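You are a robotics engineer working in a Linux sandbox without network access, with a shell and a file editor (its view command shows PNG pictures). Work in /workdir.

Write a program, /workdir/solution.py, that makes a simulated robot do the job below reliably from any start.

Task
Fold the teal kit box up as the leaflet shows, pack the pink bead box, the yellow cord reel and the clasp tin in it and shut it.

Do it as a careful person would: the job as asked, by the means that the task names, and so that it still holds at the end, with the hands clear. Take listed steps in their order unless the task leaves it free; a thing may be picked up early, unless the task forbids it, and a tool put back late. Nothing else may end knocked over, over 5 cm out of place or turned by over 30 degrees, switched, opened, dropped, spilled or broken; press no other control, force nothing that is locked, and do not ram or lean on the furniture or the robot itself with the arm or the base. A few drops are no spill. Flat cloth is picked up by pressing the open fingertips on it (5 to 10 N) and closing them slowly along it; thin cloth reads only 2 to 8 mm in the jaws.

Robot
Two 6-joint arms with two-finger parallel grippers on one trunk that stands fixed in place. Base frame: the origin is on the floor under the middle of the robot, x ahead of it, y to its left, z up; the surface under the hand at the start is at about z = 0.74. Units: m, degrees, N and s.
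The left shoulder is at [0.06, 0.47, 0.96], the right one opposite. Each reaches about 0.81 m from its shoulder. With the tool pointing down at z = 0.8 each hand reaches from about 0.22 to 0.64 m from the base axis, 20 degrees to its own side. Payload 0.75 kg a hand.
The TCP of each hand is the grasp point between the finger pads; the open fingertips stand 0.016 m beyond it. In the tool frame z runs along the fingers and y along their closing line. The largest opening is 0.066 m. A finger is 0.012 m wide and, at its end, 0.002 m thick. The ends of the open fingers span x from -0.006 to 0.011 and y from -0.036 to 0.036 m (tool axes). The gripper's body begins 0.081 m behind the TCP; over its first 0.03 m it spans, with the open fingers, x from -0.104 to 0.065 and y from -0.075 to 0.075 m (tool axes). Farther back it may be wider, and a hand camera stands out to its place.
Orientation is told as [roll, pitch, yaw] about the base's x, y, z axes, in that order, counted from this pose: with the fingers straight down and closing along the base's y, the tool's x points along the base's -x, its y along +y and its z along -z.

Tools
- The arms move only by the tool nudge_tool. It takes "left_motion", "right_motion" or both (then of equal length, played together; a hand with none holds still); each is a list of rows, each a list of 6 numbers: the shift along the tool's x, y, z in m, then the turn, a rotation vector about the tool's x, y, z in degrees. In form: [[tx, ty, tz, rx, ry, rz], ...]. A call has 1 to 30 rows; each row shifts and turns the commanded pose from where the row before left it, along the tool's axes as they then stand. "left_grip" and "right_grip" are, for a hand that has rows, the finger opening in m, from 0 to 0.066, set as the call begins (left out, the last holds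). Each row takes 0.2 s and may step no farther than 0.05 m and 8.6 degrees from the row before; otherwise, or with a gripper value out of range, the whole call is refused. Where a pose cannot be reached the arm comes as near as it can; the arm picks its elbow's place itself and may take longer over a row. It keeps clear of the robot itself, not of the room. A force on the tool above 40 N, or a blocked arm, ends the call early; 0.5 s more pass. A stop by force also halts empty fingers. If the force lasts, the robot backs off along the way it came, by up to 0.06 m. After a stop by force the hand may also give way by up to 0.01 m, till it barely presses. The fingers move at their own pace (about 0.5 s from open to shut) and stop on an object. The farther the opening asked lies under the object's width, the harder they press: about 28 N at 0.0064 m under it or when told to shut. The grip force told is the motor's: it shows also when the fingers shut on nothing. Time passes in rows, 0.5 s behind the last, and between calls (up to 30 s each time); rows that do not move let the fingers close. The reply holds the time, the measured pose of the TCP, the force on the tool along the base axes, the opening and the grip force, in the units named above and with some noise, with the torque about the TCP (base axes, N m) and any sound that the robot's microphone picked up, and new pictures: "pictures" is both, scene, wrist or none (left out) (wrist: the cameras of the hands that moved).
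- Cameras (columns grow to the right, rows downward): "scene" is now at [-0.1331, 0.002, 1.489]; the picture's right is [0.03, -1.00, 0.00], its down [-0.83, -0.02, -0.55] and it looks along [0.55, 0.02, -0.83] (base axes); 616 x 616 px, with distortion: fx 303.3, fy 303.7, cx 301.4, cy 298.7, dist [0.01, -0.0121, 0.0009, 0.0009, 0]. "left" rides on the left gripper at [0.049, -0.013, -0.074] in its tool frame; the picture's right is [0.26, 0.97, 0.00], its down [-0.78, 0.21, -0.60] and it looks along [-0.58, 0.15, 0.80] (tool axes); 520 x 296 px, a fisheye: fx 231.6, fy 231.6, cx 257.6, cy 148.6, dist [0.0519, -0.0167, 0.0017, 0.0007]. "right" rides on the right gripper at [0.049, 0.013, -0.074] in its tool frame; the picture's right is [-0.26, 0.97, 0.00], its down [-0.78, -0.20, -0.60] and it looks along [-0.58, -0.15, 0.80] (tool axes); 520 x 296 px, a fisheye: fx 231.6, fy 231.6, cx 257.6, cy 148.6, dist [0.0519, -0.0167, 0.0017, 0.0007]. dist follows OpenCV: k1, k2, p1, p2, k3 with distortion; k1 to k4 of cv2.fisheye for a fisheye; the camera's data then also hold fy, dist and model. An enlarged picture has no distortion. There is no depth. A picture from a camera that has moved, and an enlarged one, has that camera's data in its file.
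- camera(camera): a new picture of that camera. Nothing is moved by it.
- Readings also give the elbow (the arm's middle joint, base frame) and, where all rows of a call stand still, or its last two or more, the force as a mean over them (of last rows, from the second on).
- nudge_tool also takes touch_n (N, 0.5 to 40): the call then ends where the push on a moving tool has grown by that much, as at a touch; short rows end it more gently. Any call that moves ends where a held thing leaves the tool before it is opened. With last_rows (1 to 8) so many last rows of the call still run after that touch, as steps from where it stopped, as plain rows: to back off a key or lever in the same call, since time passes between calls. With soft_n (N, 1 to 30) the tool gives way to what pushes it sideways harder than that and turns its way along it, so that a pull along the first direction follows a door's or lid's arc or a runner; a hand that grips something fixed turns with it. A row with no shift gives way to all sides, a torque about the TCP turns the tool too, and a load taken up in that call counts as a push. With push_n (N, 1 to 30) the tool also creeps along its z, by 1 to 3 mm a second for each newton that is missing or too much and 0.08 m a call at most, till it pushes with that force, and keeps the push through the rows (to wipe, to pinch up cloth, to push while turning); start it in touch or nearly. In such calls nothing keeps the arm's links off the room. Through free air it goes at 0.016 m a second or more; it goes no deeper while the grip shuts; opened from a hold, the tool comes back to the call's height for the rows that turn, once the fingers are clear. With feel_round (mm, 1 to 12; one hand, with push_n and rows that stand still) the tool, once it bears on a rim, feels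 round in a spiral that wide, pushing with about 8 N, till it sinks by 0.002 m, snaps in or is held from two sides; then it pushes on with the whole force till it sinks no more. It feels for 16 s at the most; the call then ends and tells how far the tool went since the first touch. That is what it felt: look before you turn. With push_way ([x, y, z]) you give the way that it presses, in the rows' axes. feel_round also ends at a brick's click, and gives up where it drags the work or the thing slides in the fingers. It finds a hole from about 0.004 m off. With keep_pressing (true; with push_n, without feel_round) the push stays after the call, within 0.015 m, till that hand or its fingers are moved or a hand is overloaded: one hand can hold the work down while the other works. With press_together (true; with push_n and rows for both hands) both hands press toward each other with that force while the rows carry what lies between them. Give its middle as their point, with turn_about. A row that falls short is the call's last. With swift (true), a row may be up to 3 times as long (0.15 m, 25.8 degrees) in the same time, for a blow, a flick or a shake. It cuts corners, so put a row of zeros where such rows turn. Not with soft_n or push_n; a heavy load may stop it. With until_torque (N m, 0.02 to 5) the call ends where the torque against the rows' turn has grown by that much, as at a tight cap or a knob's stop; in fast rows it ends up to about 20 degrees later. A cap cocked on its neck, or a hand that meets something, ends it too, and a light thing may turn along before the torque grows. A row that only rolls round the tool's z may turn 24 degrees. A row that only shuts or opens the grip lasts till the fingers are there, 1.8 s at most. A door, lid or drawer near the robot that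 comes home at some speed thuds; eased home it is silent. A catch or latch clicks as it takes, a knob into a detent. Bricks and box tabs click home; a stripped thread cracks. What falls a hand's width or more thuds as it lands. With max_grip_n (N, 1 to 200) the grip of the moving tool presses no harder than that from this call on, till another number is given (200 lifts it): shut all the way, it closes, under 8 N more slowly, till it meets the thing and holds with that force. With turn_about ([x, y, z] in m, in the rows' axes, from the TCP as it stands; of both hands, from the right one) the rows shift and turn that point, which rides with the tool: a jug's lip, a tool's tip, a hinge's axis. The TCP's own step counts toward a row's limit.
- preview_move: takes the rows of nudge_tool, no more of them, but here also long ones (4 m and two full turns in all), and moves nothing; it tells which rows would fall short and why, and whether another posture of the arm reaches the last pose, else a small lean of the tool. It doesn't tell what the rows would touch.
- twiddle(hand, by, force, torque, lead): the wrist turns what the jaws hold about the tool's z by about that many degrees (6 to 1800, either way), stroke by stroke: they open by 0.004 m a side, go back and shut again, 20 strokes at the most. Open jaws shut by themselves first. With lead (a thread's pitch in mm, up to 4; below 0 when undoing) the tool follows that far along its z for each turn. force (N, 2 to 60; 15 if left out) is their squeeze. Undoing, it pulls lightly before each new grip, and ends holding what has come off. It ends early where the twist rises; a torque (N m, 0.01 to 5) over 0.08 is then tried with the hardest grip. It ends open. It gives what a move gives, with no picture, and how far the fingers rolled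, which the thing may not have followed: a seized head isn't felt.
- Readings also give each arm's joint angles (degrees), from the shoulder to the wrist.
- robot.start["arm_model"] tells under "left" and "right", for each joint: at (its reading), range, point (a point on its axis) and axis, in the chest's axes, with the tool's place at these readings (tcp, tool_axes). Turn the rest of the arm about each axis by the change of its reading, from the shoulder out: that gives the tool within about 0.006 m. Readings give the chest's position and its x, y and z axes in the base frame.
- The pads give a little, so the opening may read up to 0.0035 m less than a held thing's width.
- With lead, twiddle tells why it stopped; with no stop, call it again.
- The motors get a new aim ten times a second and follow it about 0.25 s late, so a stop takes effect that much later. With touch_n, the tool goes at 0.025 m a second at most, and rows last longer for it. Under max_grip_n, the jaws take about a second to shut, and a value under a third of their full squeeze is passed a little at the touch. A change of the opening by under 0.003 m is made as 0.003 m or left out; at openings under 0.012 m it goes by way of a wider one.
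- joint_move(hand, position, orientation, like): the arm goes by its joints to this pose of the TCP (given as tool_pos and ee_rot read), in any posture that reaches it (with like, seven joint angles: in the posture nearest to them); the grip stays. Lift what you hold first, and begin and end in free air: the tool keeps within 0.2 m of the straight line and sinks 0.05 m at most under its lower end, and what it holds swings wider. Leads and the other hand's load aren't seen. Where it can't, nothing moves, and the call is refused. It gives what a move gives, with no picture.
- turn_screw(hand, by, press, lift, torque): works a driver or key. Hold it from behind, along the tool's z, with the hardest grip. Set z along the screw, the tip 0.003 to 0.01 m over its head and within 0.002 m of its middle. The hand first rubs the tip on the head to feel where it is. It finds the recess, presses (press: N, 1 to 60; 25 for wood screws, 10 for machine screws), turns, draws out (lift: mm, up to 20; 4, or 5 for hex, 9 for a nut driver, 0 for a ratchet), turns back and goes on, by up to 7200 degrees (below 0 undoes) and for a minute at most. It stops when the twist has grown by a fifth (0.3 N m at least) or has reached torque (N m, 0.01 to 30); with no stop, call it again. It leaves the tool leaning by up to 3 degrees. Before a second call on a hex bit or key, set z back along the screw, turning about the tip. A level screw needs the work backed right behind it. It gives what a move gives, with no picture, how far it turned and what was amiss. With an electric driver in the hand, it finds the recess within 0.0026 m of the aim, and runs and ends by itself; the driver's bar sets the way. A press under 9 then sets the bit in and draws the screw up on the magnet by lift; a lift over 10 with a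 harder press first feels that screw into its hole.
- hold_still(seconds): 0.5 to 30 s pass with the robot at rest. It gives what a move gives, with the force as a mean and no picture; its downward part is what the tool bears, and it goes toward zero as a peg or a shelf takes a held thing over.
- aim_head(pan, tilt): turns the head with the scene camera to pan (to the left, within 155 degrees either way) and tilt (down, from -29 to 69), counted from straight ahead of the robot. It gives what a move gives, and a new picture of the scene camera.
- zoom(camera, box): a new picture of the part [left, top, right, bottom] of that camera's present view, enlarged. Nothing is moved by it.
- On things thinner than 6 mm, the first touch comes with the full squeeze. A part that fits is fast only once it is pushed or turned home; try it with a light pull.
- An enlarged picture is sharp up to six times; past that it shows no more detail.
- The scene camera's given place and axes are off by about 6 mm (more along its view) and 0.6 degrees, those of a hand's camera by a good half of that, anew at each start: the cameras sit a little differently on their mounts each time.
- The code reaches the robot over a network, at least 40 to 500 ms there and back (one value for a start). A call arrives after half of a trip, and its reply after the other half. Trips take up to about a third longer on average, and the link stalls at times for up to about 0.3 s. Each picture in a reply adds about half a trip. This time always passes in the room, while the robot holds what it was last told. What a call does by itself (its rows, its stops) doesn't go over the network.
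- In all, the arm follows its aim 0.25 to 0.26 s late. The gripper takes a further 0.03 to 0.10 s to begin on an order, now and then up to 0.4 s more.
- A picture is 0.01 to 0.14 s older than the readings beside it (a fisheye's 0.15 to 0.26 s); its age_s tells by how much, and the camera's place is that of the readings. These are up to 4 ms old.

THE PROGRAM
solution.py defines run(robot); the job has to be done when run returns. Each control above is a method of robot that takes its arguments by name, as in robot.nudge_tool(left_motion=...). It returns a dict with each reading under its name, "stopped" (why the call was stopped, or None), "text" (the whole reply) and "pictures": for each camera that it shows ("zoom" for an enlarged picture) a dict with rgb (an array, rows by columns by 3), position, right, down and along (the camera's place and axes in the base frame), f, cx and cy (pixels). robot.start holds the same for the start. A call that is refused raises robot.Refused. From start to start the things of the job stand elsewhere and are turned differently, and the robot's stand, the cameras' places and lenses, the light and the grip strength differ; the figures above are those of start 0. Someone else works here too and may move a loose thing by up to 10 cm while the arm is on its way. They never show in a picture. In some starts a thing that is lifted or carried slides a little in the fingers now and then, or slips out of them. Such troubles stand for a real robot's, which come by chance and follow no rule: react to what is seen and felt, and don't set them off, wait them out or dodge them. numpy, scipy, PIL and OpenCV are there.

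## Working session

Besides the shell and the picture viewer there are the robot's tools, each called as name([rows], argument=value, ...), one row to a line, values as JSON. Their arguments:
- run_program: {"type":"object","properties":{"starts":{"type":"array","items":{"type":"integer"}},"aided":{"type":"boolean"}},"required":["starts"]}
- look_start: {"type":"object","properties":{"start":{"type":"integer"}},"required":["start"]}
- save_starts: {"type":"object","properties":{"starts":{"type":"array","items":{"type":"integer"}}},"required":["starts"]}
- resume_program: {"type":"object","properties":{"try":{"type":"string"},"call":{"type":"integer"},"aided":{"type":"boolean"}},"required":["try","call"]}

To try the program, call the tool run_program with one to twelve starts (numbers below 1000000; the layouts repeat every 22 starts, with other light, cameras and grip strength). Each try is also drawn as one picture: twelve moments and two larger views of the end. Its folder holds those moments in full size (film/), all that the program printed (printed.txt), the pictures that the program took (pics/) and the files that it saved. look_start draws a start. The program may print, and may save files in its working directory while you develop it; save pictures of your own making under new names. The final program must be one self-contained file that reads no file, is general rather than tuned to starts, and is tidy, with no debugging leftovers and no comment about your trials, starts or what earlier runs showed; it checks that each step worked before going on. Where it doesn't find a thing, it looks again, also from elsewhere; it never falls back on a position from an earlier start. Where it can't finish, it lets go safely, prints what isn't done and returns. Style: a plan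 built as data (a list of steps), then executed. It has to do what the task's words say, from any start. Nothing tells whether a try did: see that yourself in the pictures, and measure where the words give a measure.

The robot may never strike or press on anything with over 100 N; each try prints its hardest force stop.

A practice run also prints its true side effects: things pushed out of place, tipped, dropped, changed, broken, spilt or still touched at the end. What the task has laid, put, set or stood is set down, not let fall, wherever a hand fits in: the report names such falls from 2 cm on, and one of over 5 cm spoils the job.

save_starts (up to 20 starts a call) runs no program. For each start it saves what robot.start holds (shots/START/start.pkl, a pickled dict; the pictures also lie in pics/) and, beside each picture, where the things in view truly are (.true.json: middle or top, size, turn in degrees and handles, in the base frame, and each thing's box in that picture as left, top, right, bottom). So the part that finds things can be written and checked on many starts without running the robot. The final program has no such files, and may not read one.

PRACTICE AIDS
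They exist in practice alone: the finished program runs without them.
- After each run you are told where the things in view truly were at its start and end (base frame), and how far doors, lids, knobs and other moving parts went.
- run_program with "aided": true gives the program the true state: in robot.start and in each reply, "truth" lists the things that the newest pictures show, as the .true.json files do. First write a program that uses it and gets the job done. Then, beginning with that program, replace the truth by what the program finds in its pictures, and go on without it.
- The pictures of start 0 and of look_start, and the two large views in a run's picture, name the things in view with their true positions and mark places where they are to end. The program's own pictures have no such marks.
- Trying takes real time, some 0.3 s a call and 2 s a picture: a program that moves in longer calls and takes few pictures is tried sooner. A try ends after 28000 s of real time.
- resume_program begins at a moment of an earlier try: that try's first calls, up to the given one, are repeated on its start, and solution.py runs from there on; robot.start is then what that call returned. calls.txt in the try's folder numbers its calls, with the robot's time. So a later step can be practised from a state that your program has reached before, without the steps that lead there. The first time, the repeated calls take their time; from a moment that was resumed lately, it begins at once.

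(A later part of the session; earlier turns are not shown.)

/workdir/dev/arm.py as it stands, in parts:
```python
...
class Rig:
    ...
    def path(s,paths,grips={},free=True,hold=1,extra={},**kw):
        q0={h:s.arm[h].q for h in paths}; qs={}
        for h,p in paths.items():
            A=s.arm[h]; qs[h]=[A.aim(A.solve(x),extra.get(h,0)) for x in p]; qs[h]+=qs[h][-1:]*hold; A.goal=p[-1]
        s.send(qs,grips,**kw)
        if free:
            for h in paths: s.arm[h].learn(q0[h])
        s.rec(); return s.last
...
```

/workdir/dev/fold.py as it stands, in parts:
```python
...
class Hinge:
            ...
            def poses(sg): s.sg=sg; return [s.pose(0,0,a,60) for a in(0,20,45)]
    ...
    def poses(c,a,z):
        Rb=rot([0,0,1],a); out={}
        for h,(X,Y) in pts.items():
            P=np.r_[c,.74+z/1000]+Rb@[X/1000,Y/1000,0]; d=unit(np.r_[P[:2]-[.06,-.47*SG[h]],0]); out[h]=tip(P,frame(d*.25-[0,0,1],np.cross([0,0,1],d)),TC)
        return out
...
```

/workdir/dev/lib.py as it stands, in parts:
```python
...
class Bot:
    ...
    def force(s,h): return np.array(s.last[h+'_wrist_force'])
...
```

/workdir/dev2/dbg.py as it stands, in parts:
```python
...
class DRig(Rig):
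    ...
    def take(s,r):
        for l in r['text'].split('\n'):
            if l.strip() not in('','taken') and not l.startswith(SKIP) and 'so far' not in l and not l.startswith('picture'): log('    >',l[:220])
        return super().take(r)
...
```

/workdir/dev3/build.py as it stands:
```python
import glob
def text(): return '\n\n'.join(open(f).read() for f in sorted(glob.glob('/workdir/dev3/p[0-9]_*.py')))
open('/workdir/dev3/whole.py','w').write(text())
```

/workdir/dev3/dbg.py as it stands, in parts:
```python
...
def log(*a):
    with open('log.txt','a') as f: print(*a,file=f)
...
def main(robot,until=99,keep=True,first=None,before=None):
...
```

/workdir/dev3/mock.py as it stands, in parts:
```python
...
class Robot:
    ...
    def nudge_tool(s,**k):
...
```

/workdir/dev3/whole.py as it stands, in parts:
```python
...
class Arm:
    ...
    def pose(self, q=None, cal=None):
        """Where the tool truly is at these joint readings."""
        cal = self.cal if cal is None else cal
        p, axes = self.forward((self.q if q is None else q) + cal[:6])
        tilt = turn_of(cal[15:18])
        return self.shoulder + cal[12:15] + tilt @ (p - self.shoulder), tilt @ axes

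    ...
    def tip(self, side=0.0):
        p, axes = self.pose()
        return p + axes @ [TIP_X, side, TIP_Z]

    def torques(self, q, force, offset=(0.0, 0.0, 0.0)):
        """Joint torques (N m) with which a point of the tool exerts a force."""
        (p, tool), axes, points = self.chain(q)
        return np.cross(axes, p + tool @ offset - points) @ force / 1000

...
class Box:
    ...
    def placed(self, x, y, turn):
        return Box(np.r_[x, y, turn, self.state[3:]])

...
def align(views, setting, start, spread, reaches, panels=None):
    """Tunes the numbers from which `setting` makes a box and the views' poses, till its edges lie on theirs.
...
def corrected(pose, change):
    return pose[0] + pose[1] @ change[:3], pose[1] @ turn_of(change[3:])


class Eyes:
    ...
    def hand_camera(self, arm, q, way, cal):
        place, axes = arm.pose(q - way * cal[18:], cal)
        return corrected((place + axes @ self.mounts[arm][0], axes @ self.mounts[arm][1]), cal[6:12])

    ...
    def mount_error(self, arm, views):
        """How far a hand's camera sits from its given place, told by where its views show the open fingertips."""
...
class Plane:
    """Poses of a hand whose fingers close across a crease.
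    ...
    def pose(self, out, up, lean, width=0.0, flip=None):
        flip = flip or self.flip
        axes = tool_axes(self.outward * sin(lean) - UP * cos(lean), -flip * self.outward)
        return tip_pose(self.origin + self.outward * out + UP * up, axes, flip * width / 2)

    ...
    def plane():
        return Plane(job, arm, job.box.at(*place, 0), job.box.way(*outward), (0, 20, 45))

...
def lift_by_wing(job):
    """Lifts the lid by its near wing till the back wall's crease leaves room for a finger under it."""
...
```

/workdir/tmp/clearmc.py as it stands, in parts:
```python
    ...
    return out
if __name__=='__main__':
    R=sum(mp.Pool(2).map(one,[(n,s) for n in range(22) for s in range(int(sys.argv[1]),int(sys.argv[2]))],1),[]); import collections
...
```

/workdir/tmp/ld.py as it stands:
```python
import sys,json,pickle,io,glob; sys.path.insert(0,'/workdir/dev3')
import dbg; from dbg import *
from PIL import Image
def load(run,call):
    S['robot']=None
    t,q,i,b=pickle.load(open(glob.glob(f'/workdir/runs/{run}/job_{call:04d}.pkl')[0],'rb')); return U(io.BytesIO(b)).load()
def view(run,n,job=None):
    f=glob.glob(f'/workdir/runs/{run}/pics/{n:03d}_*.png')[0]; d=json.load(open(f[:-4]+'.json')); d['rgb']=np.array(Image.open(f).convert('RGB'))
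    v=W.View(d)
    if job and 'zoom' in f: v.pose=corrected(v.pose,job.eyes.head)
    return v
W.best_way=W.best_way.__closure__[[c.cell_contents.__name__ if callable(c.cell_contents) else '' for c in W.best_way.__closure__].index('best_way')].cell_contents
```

```bash
cd /workdir && for r in 22 24 25 31 42; do grep -B2 -A2 "> #.*force at" runs/094_start$r/log.txt | grep "stroke\|> #" | cut -c1-110; done; for c in 133 134 135; do grep "^$c\b" runs/094_start31/calls.txt | cut -c1-420; done; grep "stroke" runs/094_start31/log.txt | cut -c11-80 | head -12
```

```text
133 165.5 s nudge_tool
134 166.3 s nudge_tool
135 167.7 s nudge_tool
l z1.9 1 16 30 7
l z2.2 2 22 30 8
l z1.4 2 20 14 24 6 7 -2
l z2.6 1 18 24 14 8 -3
l z2.1 3 22 19 3 4 -2
l z2.2 0 18 18 8 13 11 -1
l z2.4 1 18 13 18 20 21 18 18 14 11 14 12 11 11 6 -3
l z2.1 1 24 25 11 5 -2
l z1.3 1 22 22 6 5 -2
l z1.4 -1 21 13 24 13 10 9 -2
l z1.3 1 11 18 19 18 19 19 19 11 15 11 10 11 10 11 -1
l z1.5 1 10 15 21 20 21 20 20 12 9 8 11 10 11 -2
```

```bash
cd /workdir && for r in 22 24 25 31 42; do grep -A1 "> #.*force.*limit" runs/094_start$r/log.txt | cut -c1-150| grep -v '^--'; done; python3 - <<'E'
import glob,re,numpy as np
R=[]
for d in sorted(glob.glob('/workdir/runs/094*')):
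    for l in open(d+'/log.txt'):
        if l.startswith('   stroke'):
            p=l.split(); f=[float(v) for v in p[3:]]; R.append((p[1],float(p[2][1:]),f))
print(len(R)); 
for name,sel in (('short',lambda f:len(f)<=8),('long',lambda f:len(f)>8)):
    G=[r for r in R if sel(r[2])]; print(name,len(G),'pre',np.percentile([r[2][1] for r in G],[0,10,50,90,100]),'max',np.percentile([max(r[2][2:]) for r in G],[0,10,50,90,97,100]))
E
```

```text
    > #726 stopped in row 1 (right hand): the force on the tool passed its limit at 40 N (the readings are from after the stop); the commande
   stroke r z2.1 2 16 13 14 18 18 22 20 21 15 3
    > #720 stopped in row 1 (right hand): the force on the tool passed its limit at 40 N (the readings are from after the stop); the commande
   stroke r z2.6 1 12 11 14 21 19 20 20 19 12 2
    > #291 stopped in row 1 (left hand): the force on the tool passed its limit at 40 N (the readings are from after the stop); the commanded
   stroke l z2.8 1 16 11 21 16 18 17 17 17 10
    > #135 stopped in row 1 (left hand): the force on the tool passed its limit at 44 N (the readings are from after the stop); the commanded
   stroke l z1.9 1 16 30 7
    > #170 stopped in row 1 (left hand): the force on the tool passed its limit at 46 N (the readings are from after the stop); the commanded
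   stroke l z2.2 2 22 30 8
    > #669 stopped in row 1 (right hand): the force on the tool passed its limit at 45 N (the readings are from after the stop); the commande
   stroke r z3.7 6 22 27 8
    > #777 stopped in row 1 (right hand): the force on the tool passed its limit at 42 N (the readings are from after the stop); the commande
   stroke r z3.3 2 20 26 7
    > #827 stopped in row 1 (right hand): the force on the tool passed its limit at 45 N (the readings are from after the stop); the commande
   stroke r z1.1 2 13 29 8
305
short 186 pre [12.  15.  19.5 24.  29. ] max [10. 17. 22. 26. 28. 30.]
long 119 pre [ 9. 11. 15. 20. 26.] max [15.  19.  21.  22.2 24.  25. ]
```

```bash
cd /workdir && grep -n "^===\|find\|slide" runs/094_start31/log.txt | head -12 | cut -c1-100; ls runs/094_start31/job_* | head -4; cat > solution.py <<'E'
import sys; sys.path.insert(0,'/workdir/dev3')
import dbg
from dbg import *
def run(robot):
    g=W.Plane.go
    def go(s,*p,**k):
        a=s.arm
        def L(t): log('  ',t,'tcp z %.1f tip z %.1f'%(a.pose()[0][2]-740,a.tip(s.flip*a.opening/2)[2]-740),'cmd %.1f'%(a.command[0][2]-740),'w %.1f'%a.opening,a.force,k.get('grip'),k.get('force',[0,0,0])[2])
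        g(s,*p,**k); L('push' if 'push_n' in k else 'go')
        if 'push_n' in k:
            r=s.job.rig; r.take(r.robot.nudge_tool(**{a.name+'_motion':[[0]*6]})); L('zero')
    W.Plane.go=go
    dbg.main(robot,until=3)
E
```

```text
1:=== 0 find and measure the blank #3 t=2 real=2
2:   find #8 [355.8 139.1 -21. ] err [-2.3  3.2 -0.7]
3:   find #70 [355.9 139.  -21. ] err [-2.1  3.1 -0.7]
6:## done: find and measure the blank
7:=== 1 clear the work area #72 t=75 real=78
16:=== 2 loosen the inner wall #106 t=128 real=128
18:   slide left want [-13.9 -34.5] got [-14.7 -37. ] right want [ 70.5 -49.7] got [ 72.5 -52.3] goa
19:   find #126 [393.   92.8  -2.6] err [ 7.  -3.4 -0.6]
24:   find #141 [390.2 102.9  -4.5] err [ 7.5 -3.9 -0.3]
26:   slide left want [  2.6 -13. ] got [  2.3 -14.3] right want [ 22.9 -13.8] got [ 23.1 -16.1] goa
27:   find #161 [395.7  90.4  -0.6] err [ 7.7 -3.8  0.1]
32:   find #176 [401.5  88.3   0. ] err [ 7.5 -3.4  0. ] iw=6(15)
runs/094_start31/job_0003.pkl
runs/094_start31/job_0072.pkl
runs/094_start31/job_0106.pkl
runs/094_start31/job_0194.pkl
```

resume_program(try="094_start31", call=105, aided=true)

```text
start 31: the program ran to its end; ended at 226 s after 77 calls; force stops 0; side effects: none; picture: runs/097_start31/film.png
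truly, at the start (base frame, m): teal kit box middle [0.358, 0.136, 0.741], turned 160.0 degrees; pink bead box middle [0.442, 0.38, 0.75], turned -107.0 degrees; teal kit box inside top [0.357, 0.134, 0.743], turned 160.0 degrees; yellow cord reel middle [0.628, 0.377, 0.75], turned 67.0 degrees; clasp tin middle [0.415, -0.223, 0.749], turned -19.0 degrees; teal kit box back wall middle [0.318, 0.029, 0.741], turned to -0.0 degrees (shut 90.0, open 0.0); teal kit box lid middle [0.28, -0.072, 0.741], turned to 0.0 degrees (shut 90.0, open 0.0); teal kit box right back ear middle [0.212, 0.07, 0.741], turned to 0.0 degrees (shut 90.0, open 0.0); teal kit box right lid wing middle [0.183, -0.039, 0.741], turned to 0.0 degrees (shut 90.0, open 0.0); teal kit box left back ear middle [0.424, -0.009, 0.741], turned to 0.0 degrees (shut 90.0, open 0.0); teal kit box left lid wing middle [0.375, -0.111, 0.741], turned to 0.0 degrees (shut 90.0, open 0.0); teal kit box lid flap middle [0.244, -0.169, 0.741], turned to 0.0 degrees (shut 90.0, open 0.0); teal kit box right side middle [0.252, 0.175, 0.741], turned to -0.0 degrees (shut 90.0, open 0.0); teal kit box left side middle [0.464, 0.096, 0.741], turned to -0.0 degrees (shut 90.0, open 0.0); teal kit box inner wall middle [0.418, 0.297, 0.741], turned to -0.0 degrees (shut 90.0, open 0.0); teal kit box wall top middle [0.408, 0.27, 0.741], turned to -0.0 degrees (shut 90.0, open 0.0)
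truly, at the end (base frame, m): teal kit box middle [0.385, 0.091, 0.742], turned 178.0 degrees; pink bead box middle [0.538, 0.377, 0.75], turned -111.0 degrees; teal kit box inside top [0.385, 0.089, 0.743], turned 178.0 degrees; yellow cord reel middle [0.628, 0.377, 0.75], turned 67.0 degrees; clasp tin middle [0.495, -0.357, 0.749], turned -19.0 degrees; teal kit box inner wall middle [0.391, 0.262, 0.75], turned to 16.0 degrees (shut 90.0, open 0.0); teal kit box wall top middle [0.39, 0.234, 0.742], turned to 2.7 degrees (shut 90.0, open 0.0); teal kit box front wall middle [0.389, 0.204, 0.742], turned to -0.0 degrees (shut 90.0, open 0.0); teal kit box left front ear middle [0.502, 0.2, 0.742], turned to 0.0 degrees (shut 90.0, open 0.0); teal kit box right front ear middle [0.276, 0.207, 0.742], turned to 0.0 degrees (shut 90.0, open 0.0); teal kit box left side middle [0.498, 0.087, 0.742], turned to 0.1 degrees (shut 90.0, open 0.0); teal kit box right side middle [0.272, 0.095, 0.742], turned to 0.1 degrees (shut 90.0, open 0.0); resin bangle middle [0.48, -0.68, 0.889], turned 0.0 degrees; teal kit box back wall middle [0.382, -0.022, 0.741], turned to 0.0 degrees (shut 90.0, open 0.0); leaflet middle [0.66, 0.083, 0.873], turned -90.0 degrees; teal kit box left back ear middle [0.495, -0.025, 0.742], turned to 0.0 degrees (shut 90.0, open 0.0)
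truly, parts that move: teal kit box back wall turns from 90 (shut) to 0 (open) degrees: -0 at the start, -0 to -0 on the way, 0 at the end; teal kit box lid turns from 90 (shut) to 0 (open) degrees: 0 at the start, 0 to 0.2 on the way, -0 at the end; teal kit box right back ear turns from 90 (shut) to 0 (open) degrees: 0 at the start, 0 to 0.1 on the way, 0 at the end; teal kit box right lid wing turns from 90 (shut) to 0 (open) degrees: 0 at the start, 0 to 0.1 on the way, 0.1 at the end; teal kit box left back ear turns from 90 (shut) to 0 (open) degrees: 0 at the start, 0 to 0 on the way, 0 at the end; teal kit box left lid wing turns from 90 (shut) to 0 (open) degrees: 0 at the start, 0 to 0.2 on the way, 0.2 at the end; teal kit box lid flap turns from 90 (shut) to 0 (open) degrees: 0 at the start, 0 to 0 on the way, -0 at the end; teal kit box right side turns from 90 (shut) to 0 (open) degrees: -0 at the start, -0 to 0.1 on the way, 0.1 at the end
```

```bash
cd /workdir && cut -c1-130 runs/097*/log.txt | head -42
```

```text
resumed /workdir/runs/094_start31/job_0106.pkl
=== 2 loosen the inner wall #2 t=130 real=2
   look 63 #3 [365.8 132.  -20.5] err [ 7.7 -3.9 -0.2]
   slide left want [-13.9 -34.5] got [-16.8 -36.3] right want [ 70.5 -49.8] got [ 72.2 -51.4] goal [365.8 132. ]
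   find #22 [390.9  92.2  -2. ] err [ 7.9 -3.6  0. ]
   look 84/55 #26 [390.8  92.   -1.9] err [ 7.4 -3.8 -0.1] iw=2(-0)
   go tcp z 17.2 tip z 2.9 cmd 18.1 w 66.0 [0.9 0.7 1.2] None 0
   go tcp z 16.1 tip z 1.7 cmd 6.9 w 65.7 [ 3.4 -1.5 21.4] None -19.0
    > #31 stopped in row 9 (left hand): the held thing left the tool; the commanded pose is now the measured one
   push tcp z 28.0 tip z 2.0 cmd 29.1 w 50.5 [-2.4 10.5 27.8] 53.31971199795805 -19.0
   zero tcp z 28.1 tip z 2.0 cmd 29.1 w 50.5 [-3.2 11.5 27.2] 53.31971199795805 -19.0
   go tcp z 29.1 tip z 2.2 cmd 41.9 w 52.4 [-5.1  8.1 17.5] 54.5 0.1999999999999993
   go tcp z 31.1 tip z 2.3 cmd 61.6 w 59.7 [-1.3  1.3  4.3] 60.25 4.999999999999999
   go tcp z 32.3 tip z 2.3 cmd 61.6 w 65.1 [ 1.9 -1.5  4.5] 66.0 3.979999999999999
   go tcp z 61.8 tip z 31.6 cmd 100.1 w 65.7 [ 0.6 -1.6 -1.9] 66.0 0
   stroke l z1.7 1 21 27 18 4 4 -2
   look 84/49 #40 [390.3  89.1  -1.9] err [ 7.3 -3.5 -0.1] iw=4(1)
   go tcp z 17.6 tip z 3.7 cmd 18.2 w 65.7 [0.7 0.  1. ] None 0
   go tcp z 16.7 tip z 2.7 cmd 6.9 w 65.3 [ 1.7 -2.7 16. ] None -19.0
   push tcp z 28.3 tip z 2.2 cmd 30.1 w 50.3 [-4.9 12.3 28.2] 53.31971199795805 -19.0
   zero tcp z 28.3 tip z 2.1 cmd 30.1 w 50.3 [-4.7 12.9 28.5] 53.31971199795805 -19.0
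   go tcp z 29.3 tip z 2.3 cmd 43.8 w 52.2 [-4.7  6.6 11.6] 54.3 1.5
   go tcp z 31.0 tip z 2.0 cmd 62.5 w 59.7 [ 1.4 -1.3  2.2] 60.15 4.859999999999999
   go tcp z 32.3 tip z 2.1 cmd 61.5 w 65.3 [ 3.4 -3.1  3.6] 66.0 3.0599999999999996
   go tcp z 64.4 tip z 34.0 cmd 102.9 w 65.7 [ 0.3  0.1 -2.1] 66.0 0
   stroke l z2.7 1 16 28 12 2 4 -2
   look 84/51 #52 [392.9  79.9  -1.9] err [ 7.3 -3.7 -0.3] iw=3(1)
   go tcp z 18.0 tip z 3.4 cmd 19.2 w 65.7 [ 0.7 -0.2  1.3] None 0
   go tcp z 16.1 tip z 1.4 cmd 7.4 w 65.8 [ 3.5 -1.6 16.4] None -19.0
   push tcp z 30.4 tip z 2.4 cmd 28.5 w 58.9 [-2.7  9.2 19.2] 53.31971199795805 -19.0
   zero tcp z 30.4 tip z 2.3 cmd 28.5 w 58.9 [-2.5  9.4 19.6] 53.31971199795805 -19.0
   go tcp z 31.4 tip z 2.4 cmd 46.2 w 61.8 [-1.2  0.4  9.8] 62.9 -7.399999999999999
   go tcp z 32.0 tip z 2.1 cmd 50.0 w 65.0 [-2.  -0.2  6.9] 66.0 -5.119999999999998
   go tcp z 70.6 tip z 40.2 cmd 101.0 w 65.8 [-0.2  0.3 -2. ] 66.0 0
   stroke l z1.4 1 16 20 10 7 -2
   look 85/51 #63 [393.8  79.3  -1.9] err [ 7.2 -3.5 -0.1] iw=8(5)
   go tcp z 19.2 tip z 3.1 cmd 22.2 w 65.8 [-1.9  1.2  1. ] None 0
   go tcp z 17.3 tip z 1.4 cmd 10.8 w 65.7 [-0.6  0.3 12.8] None -19.0
   go tcp z 16.9 tip z 1.3 cmd 12.9 w 66.0 [ 4.1 -7.5 14. ] None -19.0
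   push tcp z 33.4 tip z 3.0 cmd 30.4 w 56.5 [-1.5  6.6 20.6] 51.79786012260168 -19.0
   zero tcp z 33.4 tip z 3.0 cmd 30.4 w 56.5 [-1.9  6.7 21.7] 51.79786012260168 -19.0
   go tcp z 34.1 tip z 2.4 cmd 52.7 w 59.8 [-1.1 -3.6  8.1] 60.5 -5.300000000000001
```

```bash
cd /workdir && cat > tmp/e.py <<'E'
import sys; sys.path.insert(0,'dev'); from sub import sub
sub('p6','''    light, first = push + hold - max(hold, arm.force[2]), min(OPEN, arm.opening + 4)
    for opening in np.linspace(first, OPEN, int((73 - first) / 9) + 1):
        plane.go((planted, THICK, lean, opening), force=-light * UP, grip=opening, rest=0)
        light -= 0.6 * np.clip(arm.force[2] + 2 - hold, -3, 8)
''','''    light, first = push + hold - max(hold, arm.force[2]), min(OPEN, arm.opening + 4)
    if arm.force[2] > 23:
        plane.go((planted, THICK, lean, arm.opening), force=-(light + 4) * UP, rest=0)
    for opening in np.linspace(first, OPEN, int((72 - first) / 7.5) + 1):
        with contextlib.suppress(Trouble):  # the bend is made by now; a stop on force only eases the hand off
            plane.go((planted, THICK, lean, opening), force=-light * UP, grip=opening, rest=0)
        light -= 0.6 * np.clip(arm.force[2] + 2 - hold, -3, 8)
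''')
sub('p6','''    if job.box["back wall"] < 8:
        lift_by_wing(job)
    if''','''    for _ in range(2):
        if job.box["back wall"] < 8:
            lift_by_wing(job)
    if''')
E
python3 tmp/e.py; head -8 runs/094_start42/log.txt | cut -c1-150; dev/v 4 380 094_start42:11,18,25,32,47,51,56,61,66,70,75,8 ; ls runs/094_start42/pics/*.png | sed -n '7,40p' | xargs -n1 basename | tr '\n' ' '
```

```text
=== 0 find and measure the blank #3 t=2 real=2
   find #8 [465.8 121.2  -0.9] err [7.  9.5 0.6]
   find #70 [465.6 121.2  -0.9] err [6.8 9.5 0.6]
   cal #70 [457.8 115.   -1.6] err [-0.9  3.3 -0.1]
   fits [12.7 31.4 45.9 93.1] bounds 260.0 628.0 [-302.  132.]
## done: find and measure the blank
=== 1 clear the work area #72 t=74 real=86
   items #73 box [312. 380.] err [0. 3.] z10 0deg reel [616. 352.] err [-2.  4.] z10 tin [ 492. -370.] err [-2.  6.] z9
2
007_zoom.png 010_left.png 012_left.png 015_left.png 017_left.png 019_left.png 022_left.png 024_left.png 026_left.png 029_left.png 031_left.png 033_left.png 036_left.png 038_left.png 040_left.png 046_right.png 048_right.png 050_right.png 052_right.png 055_right.png 057_right.png 059_right.png 062_right.png 064_right.png 066_right.png 068_right.png 071_right.png 073_right.png 075_right.png 079_zoom.png 080_zoom.png 081_zoom.png 084_zoom.png 085_zoom.png 
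```

View /workdir/tmp/a.png

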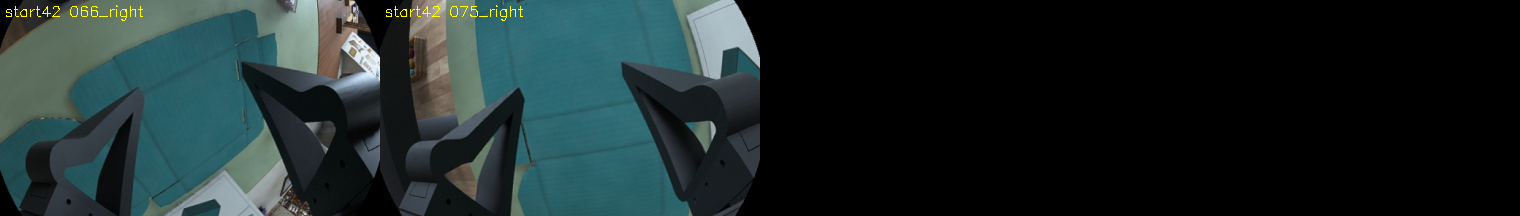

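```bash
cd /workdir/tmp && echo "dbg.report=dbg.log=lambda *a:0" >> ld.py && sed -i "s/S\['robot'\]=None/S['robot']=None/; s/return U(io.BytesIO(b)).load()/S['job']=U(io.BytesIO(b)).load(); return S['job']/" ld.py && time python3 recal.py 094_start42 094_start31 094_start41 094_start22 2>&1 | tail -20
```

```text
094_start42
  0 L [12. 28. 47.] R [27. 36. 42.] shift [-0.3 -0.4 -0.1] [ 0.   0.7 -0.2]
  1 L [12. 28. 47.] R [26. 36. 42.] shift [-0.4 -0.6 -0.3] [ 0.1  0.7 -0.1]
  cal [ 0.6  0.8 -0.2 -3.6  0.4  2.2  2.3  0.4  0.5 -0.4  0.1 -0. ] [-0.5  2.  -1.4  1.6  1.4  0.1 -1.2  1.  -4.6  0.1  0.3  0.1]
094_start31
  0 L [30. 50. 62.] R [28. 49. 61.] shift [0.8 0.3 0.1] [-0.4 -0.3 -0.5]
  1 L [29. 50. 62.] R [28. 49. 61.] shift [0.8 0.3 0.1] [-0.4 -0.3 -0.5]
  cal [-1.  -0.8 -0.3  4.6 -2.   0.6 -1.3 -1.1  1.  -0.1 -0.  -0. ] [-0.3  0.8 -0.5  0.3 -1.9  2.6 -4.4 -1.3  5.  -0.  -0.   0.2]
094_start41
  0 L [46. 51. 57.] R [32. 45. 51.] shift [ 0.4  0.7 -0.2] [ 0.2 -0.3 -0.6]
  1 L [46. 51. 57.] R [32. 45. 52.] shift [ 0.4  0.7 -0.2] [ 0.2 -0.3 -0.6]
  cal [-1.   0.1 -0.8  2.3  1.8  2.7 -1.3 -0.8  3.6 -0.  -0.   0.1] [ 0.2  0.2 -0.4  0.2 -2.1 -1.8 -1.5  0.8 -9.1  0.   0.4  0.2]
094_start22
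  0 L [37. 43. 52.] R [46. 50. 61.] shift [ 0.4 -0.  -0.3] [-0.4 -0.  -0.3]
  1 L [37. 43. 52.] R [47. 50. 60.] shift [ 0.4 -0.1 -0.3] [-0.4 -0.  -0.3]
  cal [-0.4 -0.  -0.7  1.5 -0.   1.1  4.4 -3.3  6.6 -0.1  0.1 -0.2] [-1.3  0.   0.   4.4  0.2  2.7  1.8 -1.4 -0.2 -0.2 -0.  -0.2]
real	0m18.604s
user	0m35.211s
sys	0m0.355s
```

```bash
cd /workdir/tmp && grep -h "^   fits" ../runs/0[789]*/log.txt | awk '{print $3}' | sort -n | head -8 | tr '\n' ' '; cat > recal2.py <<'E'
from recal import *
def cal(job,box,scene,shots,extra):
    e=job.eyes; arms=job.arms; G={id(s[3]):s[0].torques(s[1],UP,(0,0,-140.)) for s in shots}
    n={'none':0,'grav':6,'ecc':12,'both':18,'lens':3,'view':0}[extra]; F={id(s[3]):(s[3].focal.copy(),s[3].centre.copy()) for s in shots}
    def setting(x):
        C=dict(zip(arms,x[9:].reshape(2,-1))); poses=[]
        for a,q,w,v in shots:
            c=C[a]; k=c[24:]; d=0
            if extra in('grav','both'): d=k[:6]*G[id(v)]; k=k[6:]
            if extra in('ecc','both'): d=d+k[:6]*sin(q)+k[6:]*cos(q)
            if extra=='lens': v.focal=F[id(v)][0]*(1+k[0]/100); v.centre=F[id(v)][1]+k[1:]
            poses.append(e.hand_camera(a,q+d,w,c[:24]))
        return box.placed(*x[:3]),[corrected(scene.pose,x[3:9])]+poses
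    per=np.r_[np.repeat([1.0,2.5,.2,.3,4,.4,.15,.3],3),{'grav':[4]*6,'ecc':[.7]*12,'both':[4]*6+[.7]*12,'lens':[1,2,2]}.get(extra,[])]
    sp=np.r_[20,20,2,6,6,10,.6,.6,.6,per,per]; st=np.r_[box.state[:3],np.zeros(len(sp)-3)]
    for a,c in zip(arms,st[9:].reshape(2,-1)): c[6:9]=e.mount_error(a,[s[-1] for s in shots if s[0] is a])
    x,f=dbg._align([scene]+[s[-1] for s in shots],setting,st,sp,(40,25,14,7,4,2.5,2.5))
    for s in shots: s[3].focal,s[3].centre=F[id(s[3])]
    C=x[9:].reshape(2,-1)
    return f'\n  {extra} L {np.percentile(100*f[1:15],[0,25,50]).round()} R {np.percentile(100*f[15:],[0,25,50]).round()} '+(f'play {C[0,18:24]} {C[1,18:24]}' if extra=='none' else f'{C[0,24:]} {C[1,24:]}' if n<13 else '')
def one(run):
    job,scene,shots=shots_of(run); b0=job.box
    box=b0.placed(*align([scene],lambda p:(b0.placed(*p),[scene.pose]),b0.state[:3],np.array([20,20,5.]),(20,10,5,3))[0])
    return run+''.join(cal(job,box,scene,shots,x) for x in('none','grav','ecc','lens'))
if __name__=='__main__':
    for r in mp.Pool(2).map(one,sys.argv[1:],1): print(r)
E
python3 recal2.py 094_start42 094_start22 2>&1 | tail -20
```

```text
31.4 37.9 38.9 40. 46.7 47.6 47.7 48.7 094_start42
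  none L [12. 28. 47.] R [27. 36. 42.] play [-0.   0.3  0.5  0.3  0.2  0.4] [0.2 0.1 0.3 0.8 0.3 0.3]
  grav L [22. 27. 47.] R [29. 40. 47.] [ 0.   0.1 -0.4 -6.6  3.2  0. ] [ 0.  -1.4 -9.5 -1.9  0.4  0. ]
  ecc L [12. 36. 48.] R [28. 42. 52.] [-0.7 -0.3 -0.7 -0.3 -0.6 -0.8  1.1  0.2  0.3  0.1 -0.3 -0.7] [-1.2 -0.3  0.  -0.6  1.8  0.1  0.5  0.3  0.8  0.4  1.4  0.2]
  lens L [13. 27. 47.] R [27. 36. 43.] [-0.7 -0.4 -0.8] [-0.7 -0.8  0.9]
094_start22
  none L [37. 43. 52.] R [46. 50. 61.] play [0.2 0.1 0.2 0.4 0.1 0.1] [0.  0.1 0.2 0.1 0.1 0.1]
  grav L [35. 43. 55.] R [46. 54. 62.] [  0.    0.2  -1.8 -11.3  -5.1   0. ] [ 0.   0.  -1.   0.2 -4.2  0. ]
  ecc L [41. 48. 55.] R [47. 54. 62.] [-0.  -0.6 -0.1 -0.2 -0.3 -0.4 -0.1  0.   0.7  1.   0.4 -0.3] [-0.1 -0.4 -0.2 -0.   0.6  0.   0.1 -0.   0.2 -0.5  0.5 -0. ]
  lens L [38. 46. 53.] R [46. 51. 60.] [-1.  -0.3 -0.3] [-0.2 -0.6 -1. ]
```

```bash
cd /workdir && python3 - <<'E'
import sys; sys.path.insert(0,'dev'); from sub import sub
sub('p5','np.percentile(fits, 25) < 0.3','np.percentile(fits, 25) < 0.18')
E
python3 dev3/build.py; cat > solution.py <<'E'
import sys; sys.path.insert(0,'/workdir/dev3')
import dbg
def run(robot): dbg.main(robot)
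E
cp solution.py dev/plain.py; python3 dev3/mock.py 1 12 2>&1 | tail -4 | cut -c1-400
```

```text
  File "/workdir/dev3/whole.py", line 668, in scene
    view = View(self.robot.zoom(camera="scene", box=frame)["pictures"]["zoom"])
                ^^^^^^^^^^^^^^^
AttributeError: 'Robot' object has no attribute 'zoom'
```

run_program(starts=[45,56,48,49,50,52,54,55,59,60,62,65], aided=true)

```text
start 45: the program ran to its end; ended at 1662 s after 1286 calls; force stops 0; side effects: none; picture: runs/098_start45/film.png
truly, at the start (base frame, m): teal kit box middle [0.351, -0.028, 0.741], turned -12.0 degrees; pink bead box middle [0.333, 0.405, 0.75], turned -164.0 degrees; teal kit box inside top [0.351, -0.026, 0.743], turned -12.0 degrees; yellow cord reel middle [0.632, 0.269, 0.75], turned -134.0 degrees; clasp tin middle [0.389, -0.368, 0.749], turned 93.0 degrees; teal kit box right front ear middle [0.439, -0.161, 0.741], turned to -0.0 degrees (shut 90.0, open 0.0); teal kit box front wall middle [0.328, -0.139, 0.741], turned to -0.0 degrees (shut 90.0, open 0.0); teal kit box wall top middle [0.322, -0.168, 0.741], turned to -0.0 degrees (shut 90.0, open 0.0); teal kit box inner wall middle [0.316, -0.197, 0.741], turned to -0.0 degrees (shut 90.0, open 0.0); teal kit box right side middle [0.462, -0.051, 0.741], turned to -0.0 degrees (shut 90.0, open 0.0); teal kit box lid middle [0.395, 0.189, 0.741], turned to 0.0 degrees (shut 90.0, open 0.0); teal kit box left lid wing middle [0.295, 0.213, 0.741], turned to 0.0 degrees (shut 90.0, open 0.0); teal kit box left front ear middle [0.218, -0.116, 0.741], turned to -0.0 degrees (shut 90.0, open 0.0); teal kit box lid flap middle [0.416, 0.29, 0.741], turned to 0.0 degrees (shut 90.0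, open 0.0); teal kit box left side middle [0.24, -0.005, 0.741], turned to -0.0 degrees (shut 90.0, open 0.0); teal kit box back wall middle [0.374, 0.083, 0.741], turned to -0.0 degrees (shut 90.0, open 0.0)
truly, at the end (base frame, m): teal kit box middle [0.395, -0.066, 0.741], turned -3.0 degrees; teal kit box inside top [0.395, -0.064, 0.743], turned -3.0 degrees; yellow cord reel middle [0.366, -0.019, 0.753], turned 163.0 degrees; resin bangle middle [0.48, -0.78, 0.889], turned 0.0 degrees; teal kit box wall top middle [0.391, -0.149, 0.794], turned to 92.3 degrees (shut 90.0, open 0.0); teal kit box front wall middle [0.391, -0.153, 0.768], turned to 89.5 degrees (shut 90.0, open 0.0); teal kit box left front ear middle [0.334, -0.146, 0.768], turned to 89.6 degrees (shut 90.0, open 0.0); teal kit box inner wall middle [0.391, -0.145, 0.768], turned to 87.0 degrees (shut 90.0, open 0.0); teal kit box lid flap middle [0.391, -0.141, 0.767], turned to 85.5 degrees (shut 90.0, open 0.0)
truly, parts that move: teal kit box right front ear turns from 90 (shut) to 0 (open) degrees: -0 at the start, -38.2 to 164.8 on the way, 89.6 at the end; teal kit box front wall turns from 90 (shut) to 0 (open) degrees: -0 at the start, -0.3 to 91.2 on the way, 89.5 at the end; teal kit box wall top turns from 90 (shut) to 0 (open) degrees: -0 at the start, -0.1 to 97.8 on the way, 92.3 at the end; teal kit box inner wall turns from 90 (shut) to 0 (open) degrees: -0 at the start, -0 to 102.3 on the way, 87 at the end; teal kit box right side turns from 90 (shut) to 0 (open) degrees: -0 at the start, -0 to 151.9 on the way, 89.6 at the end; teal kit box lid turns from 90 (shut) to 0 (open) degrees: 0 at the start, -1.5 to 94.3 on the way, 94.3 at the end; teal kit box left lid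 wing turns from 90 (shut) to 0 (open) degrees: 0 at the start, 0 to 156.9 on the way, 88.1 at the end; teal kit box left front ear turns from 90 (shut) to 0 (open) degrees: -0 at the start, -5.3 to 165.8 on the way, 89.6 at the end

start 56: the program ran to its end; ended at 1406 s after 960 calls; force stops 0; side effects: none; picture: runs/098_start56/film.png
truly, at the start (base frame, m): teal kit box middle [0.396, -0.041, 0.741], turned 175.0 degrees; pink bead box middle [0.558, 0.284, 0.75], turned -122.0 degrees; teal kit box inside top [0.395, -0.043, 0.743], turned 175.0 degrees; yellow cord reel middle [0.307, 0.268, 0.75], turned -45.0 degrees; clasp tin middle [0.39, -0.469, 0.749], turned 48.0 degrees; teal kit box right back ear middle [0.273, -0.143, 0.741], turned to 0.0 degrees (shut 90.0, open 0.0); teal kit box back wall middle [0.386, -0.154, 0.741], turned to -0.0 degrees (shut 90.0, open 0.0); teal kit box right front ear middle [0.293, 0.081, 0.741], turned to -0.0 degrees (shut 90.0, open 0.0); teal kit box right side middle [0.283, -0.031, 0.741], turned to -0.0 degrees (shut 90.0, open 0.0); teal kit box right lid wing middle [0.274, -0.256, 0.741], turned to 0.0 degrees (shut 90.0, open 0.0); teal kit box lid middle [0.376, -0.261, 0.741], turned to 0.0 degrees (shut 90.0, open 0.0); teal kit box left back ear middle [0.498, -0.163, 0.741], turned to 0.0 degrees (shut 90.0, open 0.0); teal kit box front wall middle [0.406, 0.072, 0.741], turned to -0.0 degrees (shut 90.0, open 0.0); teal kit box wall top middle [0.408, 0.102, 0.741], turned to -0.0 degrees (shut 90.0, open 0.0); teal kit box inner wall middle [0.411, 0.131, 0.741], turned to -0.0 degrees (shut 90.0, open 0.0); teal kit box left side middle [0.508, -0.051, 0.741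], turned to -0.0 degrees (shut 90.0, open 0.0)
truly, at the end (base frame, m): teal kit box middle [0.389, 0.066, 0.741], turned -178.0 degrees; yellow cord reel middle [0.433, 0.078, 0.753], turned -33.0 degrees; wooden rod middle [0.425, 0.78, 0.825], turned -90.0 degrees; teal kit box wall top middle [0.386, 0.149, 0.794], turned to 91.9 degrees (shut 90.0, open 0.0); teal kit box right front ear middle [0.328, 0.147, 0.768], turned to 89.6 degrees (shut 90.0, open 0.0); teal kit box front wall middle [0.386, 0.153, 0.768], turned to 89.5 degrees (shut 90.0, open 0.0); wooden rod middle [0.425, 0.825, 0.825], turned -90.0 degrees; teal kit box inner wall middle [0.386, 0.146, 0.768], turned to 87.3 degrees (shut 90.0, open 0.0); teal kit box lid flap middle [0.386, 0.142, 0.766], turned to 86.6 degrees (shut 90.0, open 0.0); rod stand middle [0.425, 0.825, 0.753], turned -90.0 degrees; wooden rod middle [0.425, 0.87, 0.825], turned -90.0 degrees
truly, parts that move: teal kit box right back ear turns from 90 (shut) to 0 (open) degrees: 0 at the start, -11.5 to 167.4 on the way, 89.5 at the end; teal kit box back wall turns from 90 (shut) to 0 (open) degrees: -0 at the start, -0.5 to 90.5 on the way, 88.8 at the end; teal kit box right front ear turns from 90 (shut) to 0 (open) degrees: -0 at the start, -11.3 to 164.7 on the way, 89.6 at the end; teal kit box right side turns from 90 (shut) to 0 (open) degrees: -0 at the start, -0 to 142.1 on the way, 89.6 at the end; teal kit box right lid wing turns from 90 (shut) to 0 (open) degrees: 0 at the start, 0 to 160.7 on the way, 88.1 at the end; teal kit box lid turns from 90 (shut) to 0 (open) degrees: 0 at the start, -1.3 to 93.4 on the way, 93.4 at the end; teal kit box left back ear turns from 90 (shut) to 0 (open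) degrees: 0 at the start, -27.9 to 164.6 on the way, 89.5 at the end; teal kit box front wall turns from 90 (shut) to 0 (open) degrees: -0 at the start, -2.2 to 90.9 on the way, 89.5 at the end

start 48: the program ran to its end; ended at 1423 s after 1035 calls; force stops 0; side effects: none; picture: runs/098_start48/film.png
truly, at the start (base frame, m): teal kit box middle [0.429, 0.093, 0.741], turned 157.0 degrees; pink bead box middle [0.539, 0.351, 0.75], turned 62.0 degrees; teal kit box inside top [0.428, 0.091, 0.743], turned 157.0 degrees; yellow cord reel middle [0.405, 0.453, 0.75], turned 139.0 degrees; clasp tin middle [0.463, -0.356, 0.749], turned -74.0 degrees; teal kit box right lid wing middle [0.245, -0.073, 0.741], turned to 0.0 degrees (shut 90.0, open 0.0); teal kit box right back ear middle [0.28, 0.034, 0.741], turned to 0.0 degrees (shut 90.0, open 0.0); teal kit box lid middle [0.341, -0.11, 0.741], turned to 0.0 degrees (shut 90.0, open 0.0); teal kit box right front ear middle [0.37, 0.241, 0.741], turned to -0.0 degrees (shut 90.0, open 0.0); teal kit box back wall middle [0.384, -0.011, 0.741], turned to -0.0 degrees (shut 90.0, open 0.0); teal kit box lid flap middle [0.3, -0.205, 0.741], turned to 0.0 degrees (shut 90.0, open 0.0); teal kit box right side middle [0.325, 0.138, 0.741], turned to 0.0 degrees (shut 90.0, open 0.0); teal kit box wall top middle [0.486, 0.224, 0.741], turned to -0.0 degrees (shut 90.0, open 0.0); teal kit box inner wall middle [0.497, 0.251, 0.741], turned to -0.0 degrees (shut 90.0, open 0.0); teal kit box left lid wing middle [0.434, -0.154, 0.741], turned to 0.0 degrees (shut 90.0, open 0.0); teal kit box front wall middle [0.474, 0.197, 0.741], turned to -0.0 degrees (shut 90.0, open 0.0)
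truly, at the end (base frame, m): teal kit box middle [0.398, 0.062, 0.741], turned 179.0 degrees; teal kit box inside top [0.398, 0.06, 0.743], turned 179.0 degrees; yellow cord reel middle [0.44, 0.071, 0.753], turned 129.0 degrees; resin bangle middle [0.53, -0.68, 0.889], turned 0.0 degrees; teal kit box wall top middle [0.399, 0.145, 0.794], turned to 93.5 degrees (shut 90.0, open 0.0); teal kit box right front ear middle [0.342, 0.147, 0.768], turned to 89.6 degrees (shut 90.0, open 0.0); teal kit box front wall middle [0.399, 0.149, 0.768], turned to 89.5 degrees (shut 90.0, open 0.0); teal kit box inner wall middle [0.399, 0.142, 0.768], turned to 85.7 degrees (shut 90.0, open 0.0); teal kit box lid flap middle [0.399, 0.137, 0.766], turned to 85.2 degrees (shut 90.0, open 0.0); resin bangle middle [0.53, -0.82, 0.889], turned 0.0 degrees
truly, parts that move: teal kit box right lid wing turns from 90 (shut) to 0 (open) degrees: 0 at the start, 0 to 161.4 on the way, 88.1 at the end; teal kit box right back ear turns from 90 (shut) to 0 (open) degrees: 0 at the start, -16.3 to 165 on the way, 89.5 at the end; teal kit box lid turns from 90 (shut) to 0 (open) degrees: 0 at the start, -1.7 to 94.6 on the way, 94.5 at the end; teal kit box right front ear turns from 90 (shut) to 0 (open) degrees: -0 at the start, -16.2 to 166.2 on the way, 89.6 at the end; teal kit box back wall turns from 90 (shut) to 0 (open) degrees: -0 at the start, -0.4 to 90.5 on the way, 87.7 at the end; teal kit box lid flap turns from 90 (shut) to 0 (open) degrees: 0 at the start, 0 to 127.6 on the way, 85.2 at the end; teal kit box right side turns from 90 (shut) to 0 (open) degrees: 0 at the start, 0 to 144.3 on the way, 89.7 at the end; teal kit box wall top turns from 90 (shut) to 0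 (open) degrees: -0 at the start, -0 to 98.3 on the way, 93.5 at the end

start 49: the program ran to its end; ended at 1549 s after 1077 calls; force stops 0; side effects: none; picture: runs/098_start49/film.png
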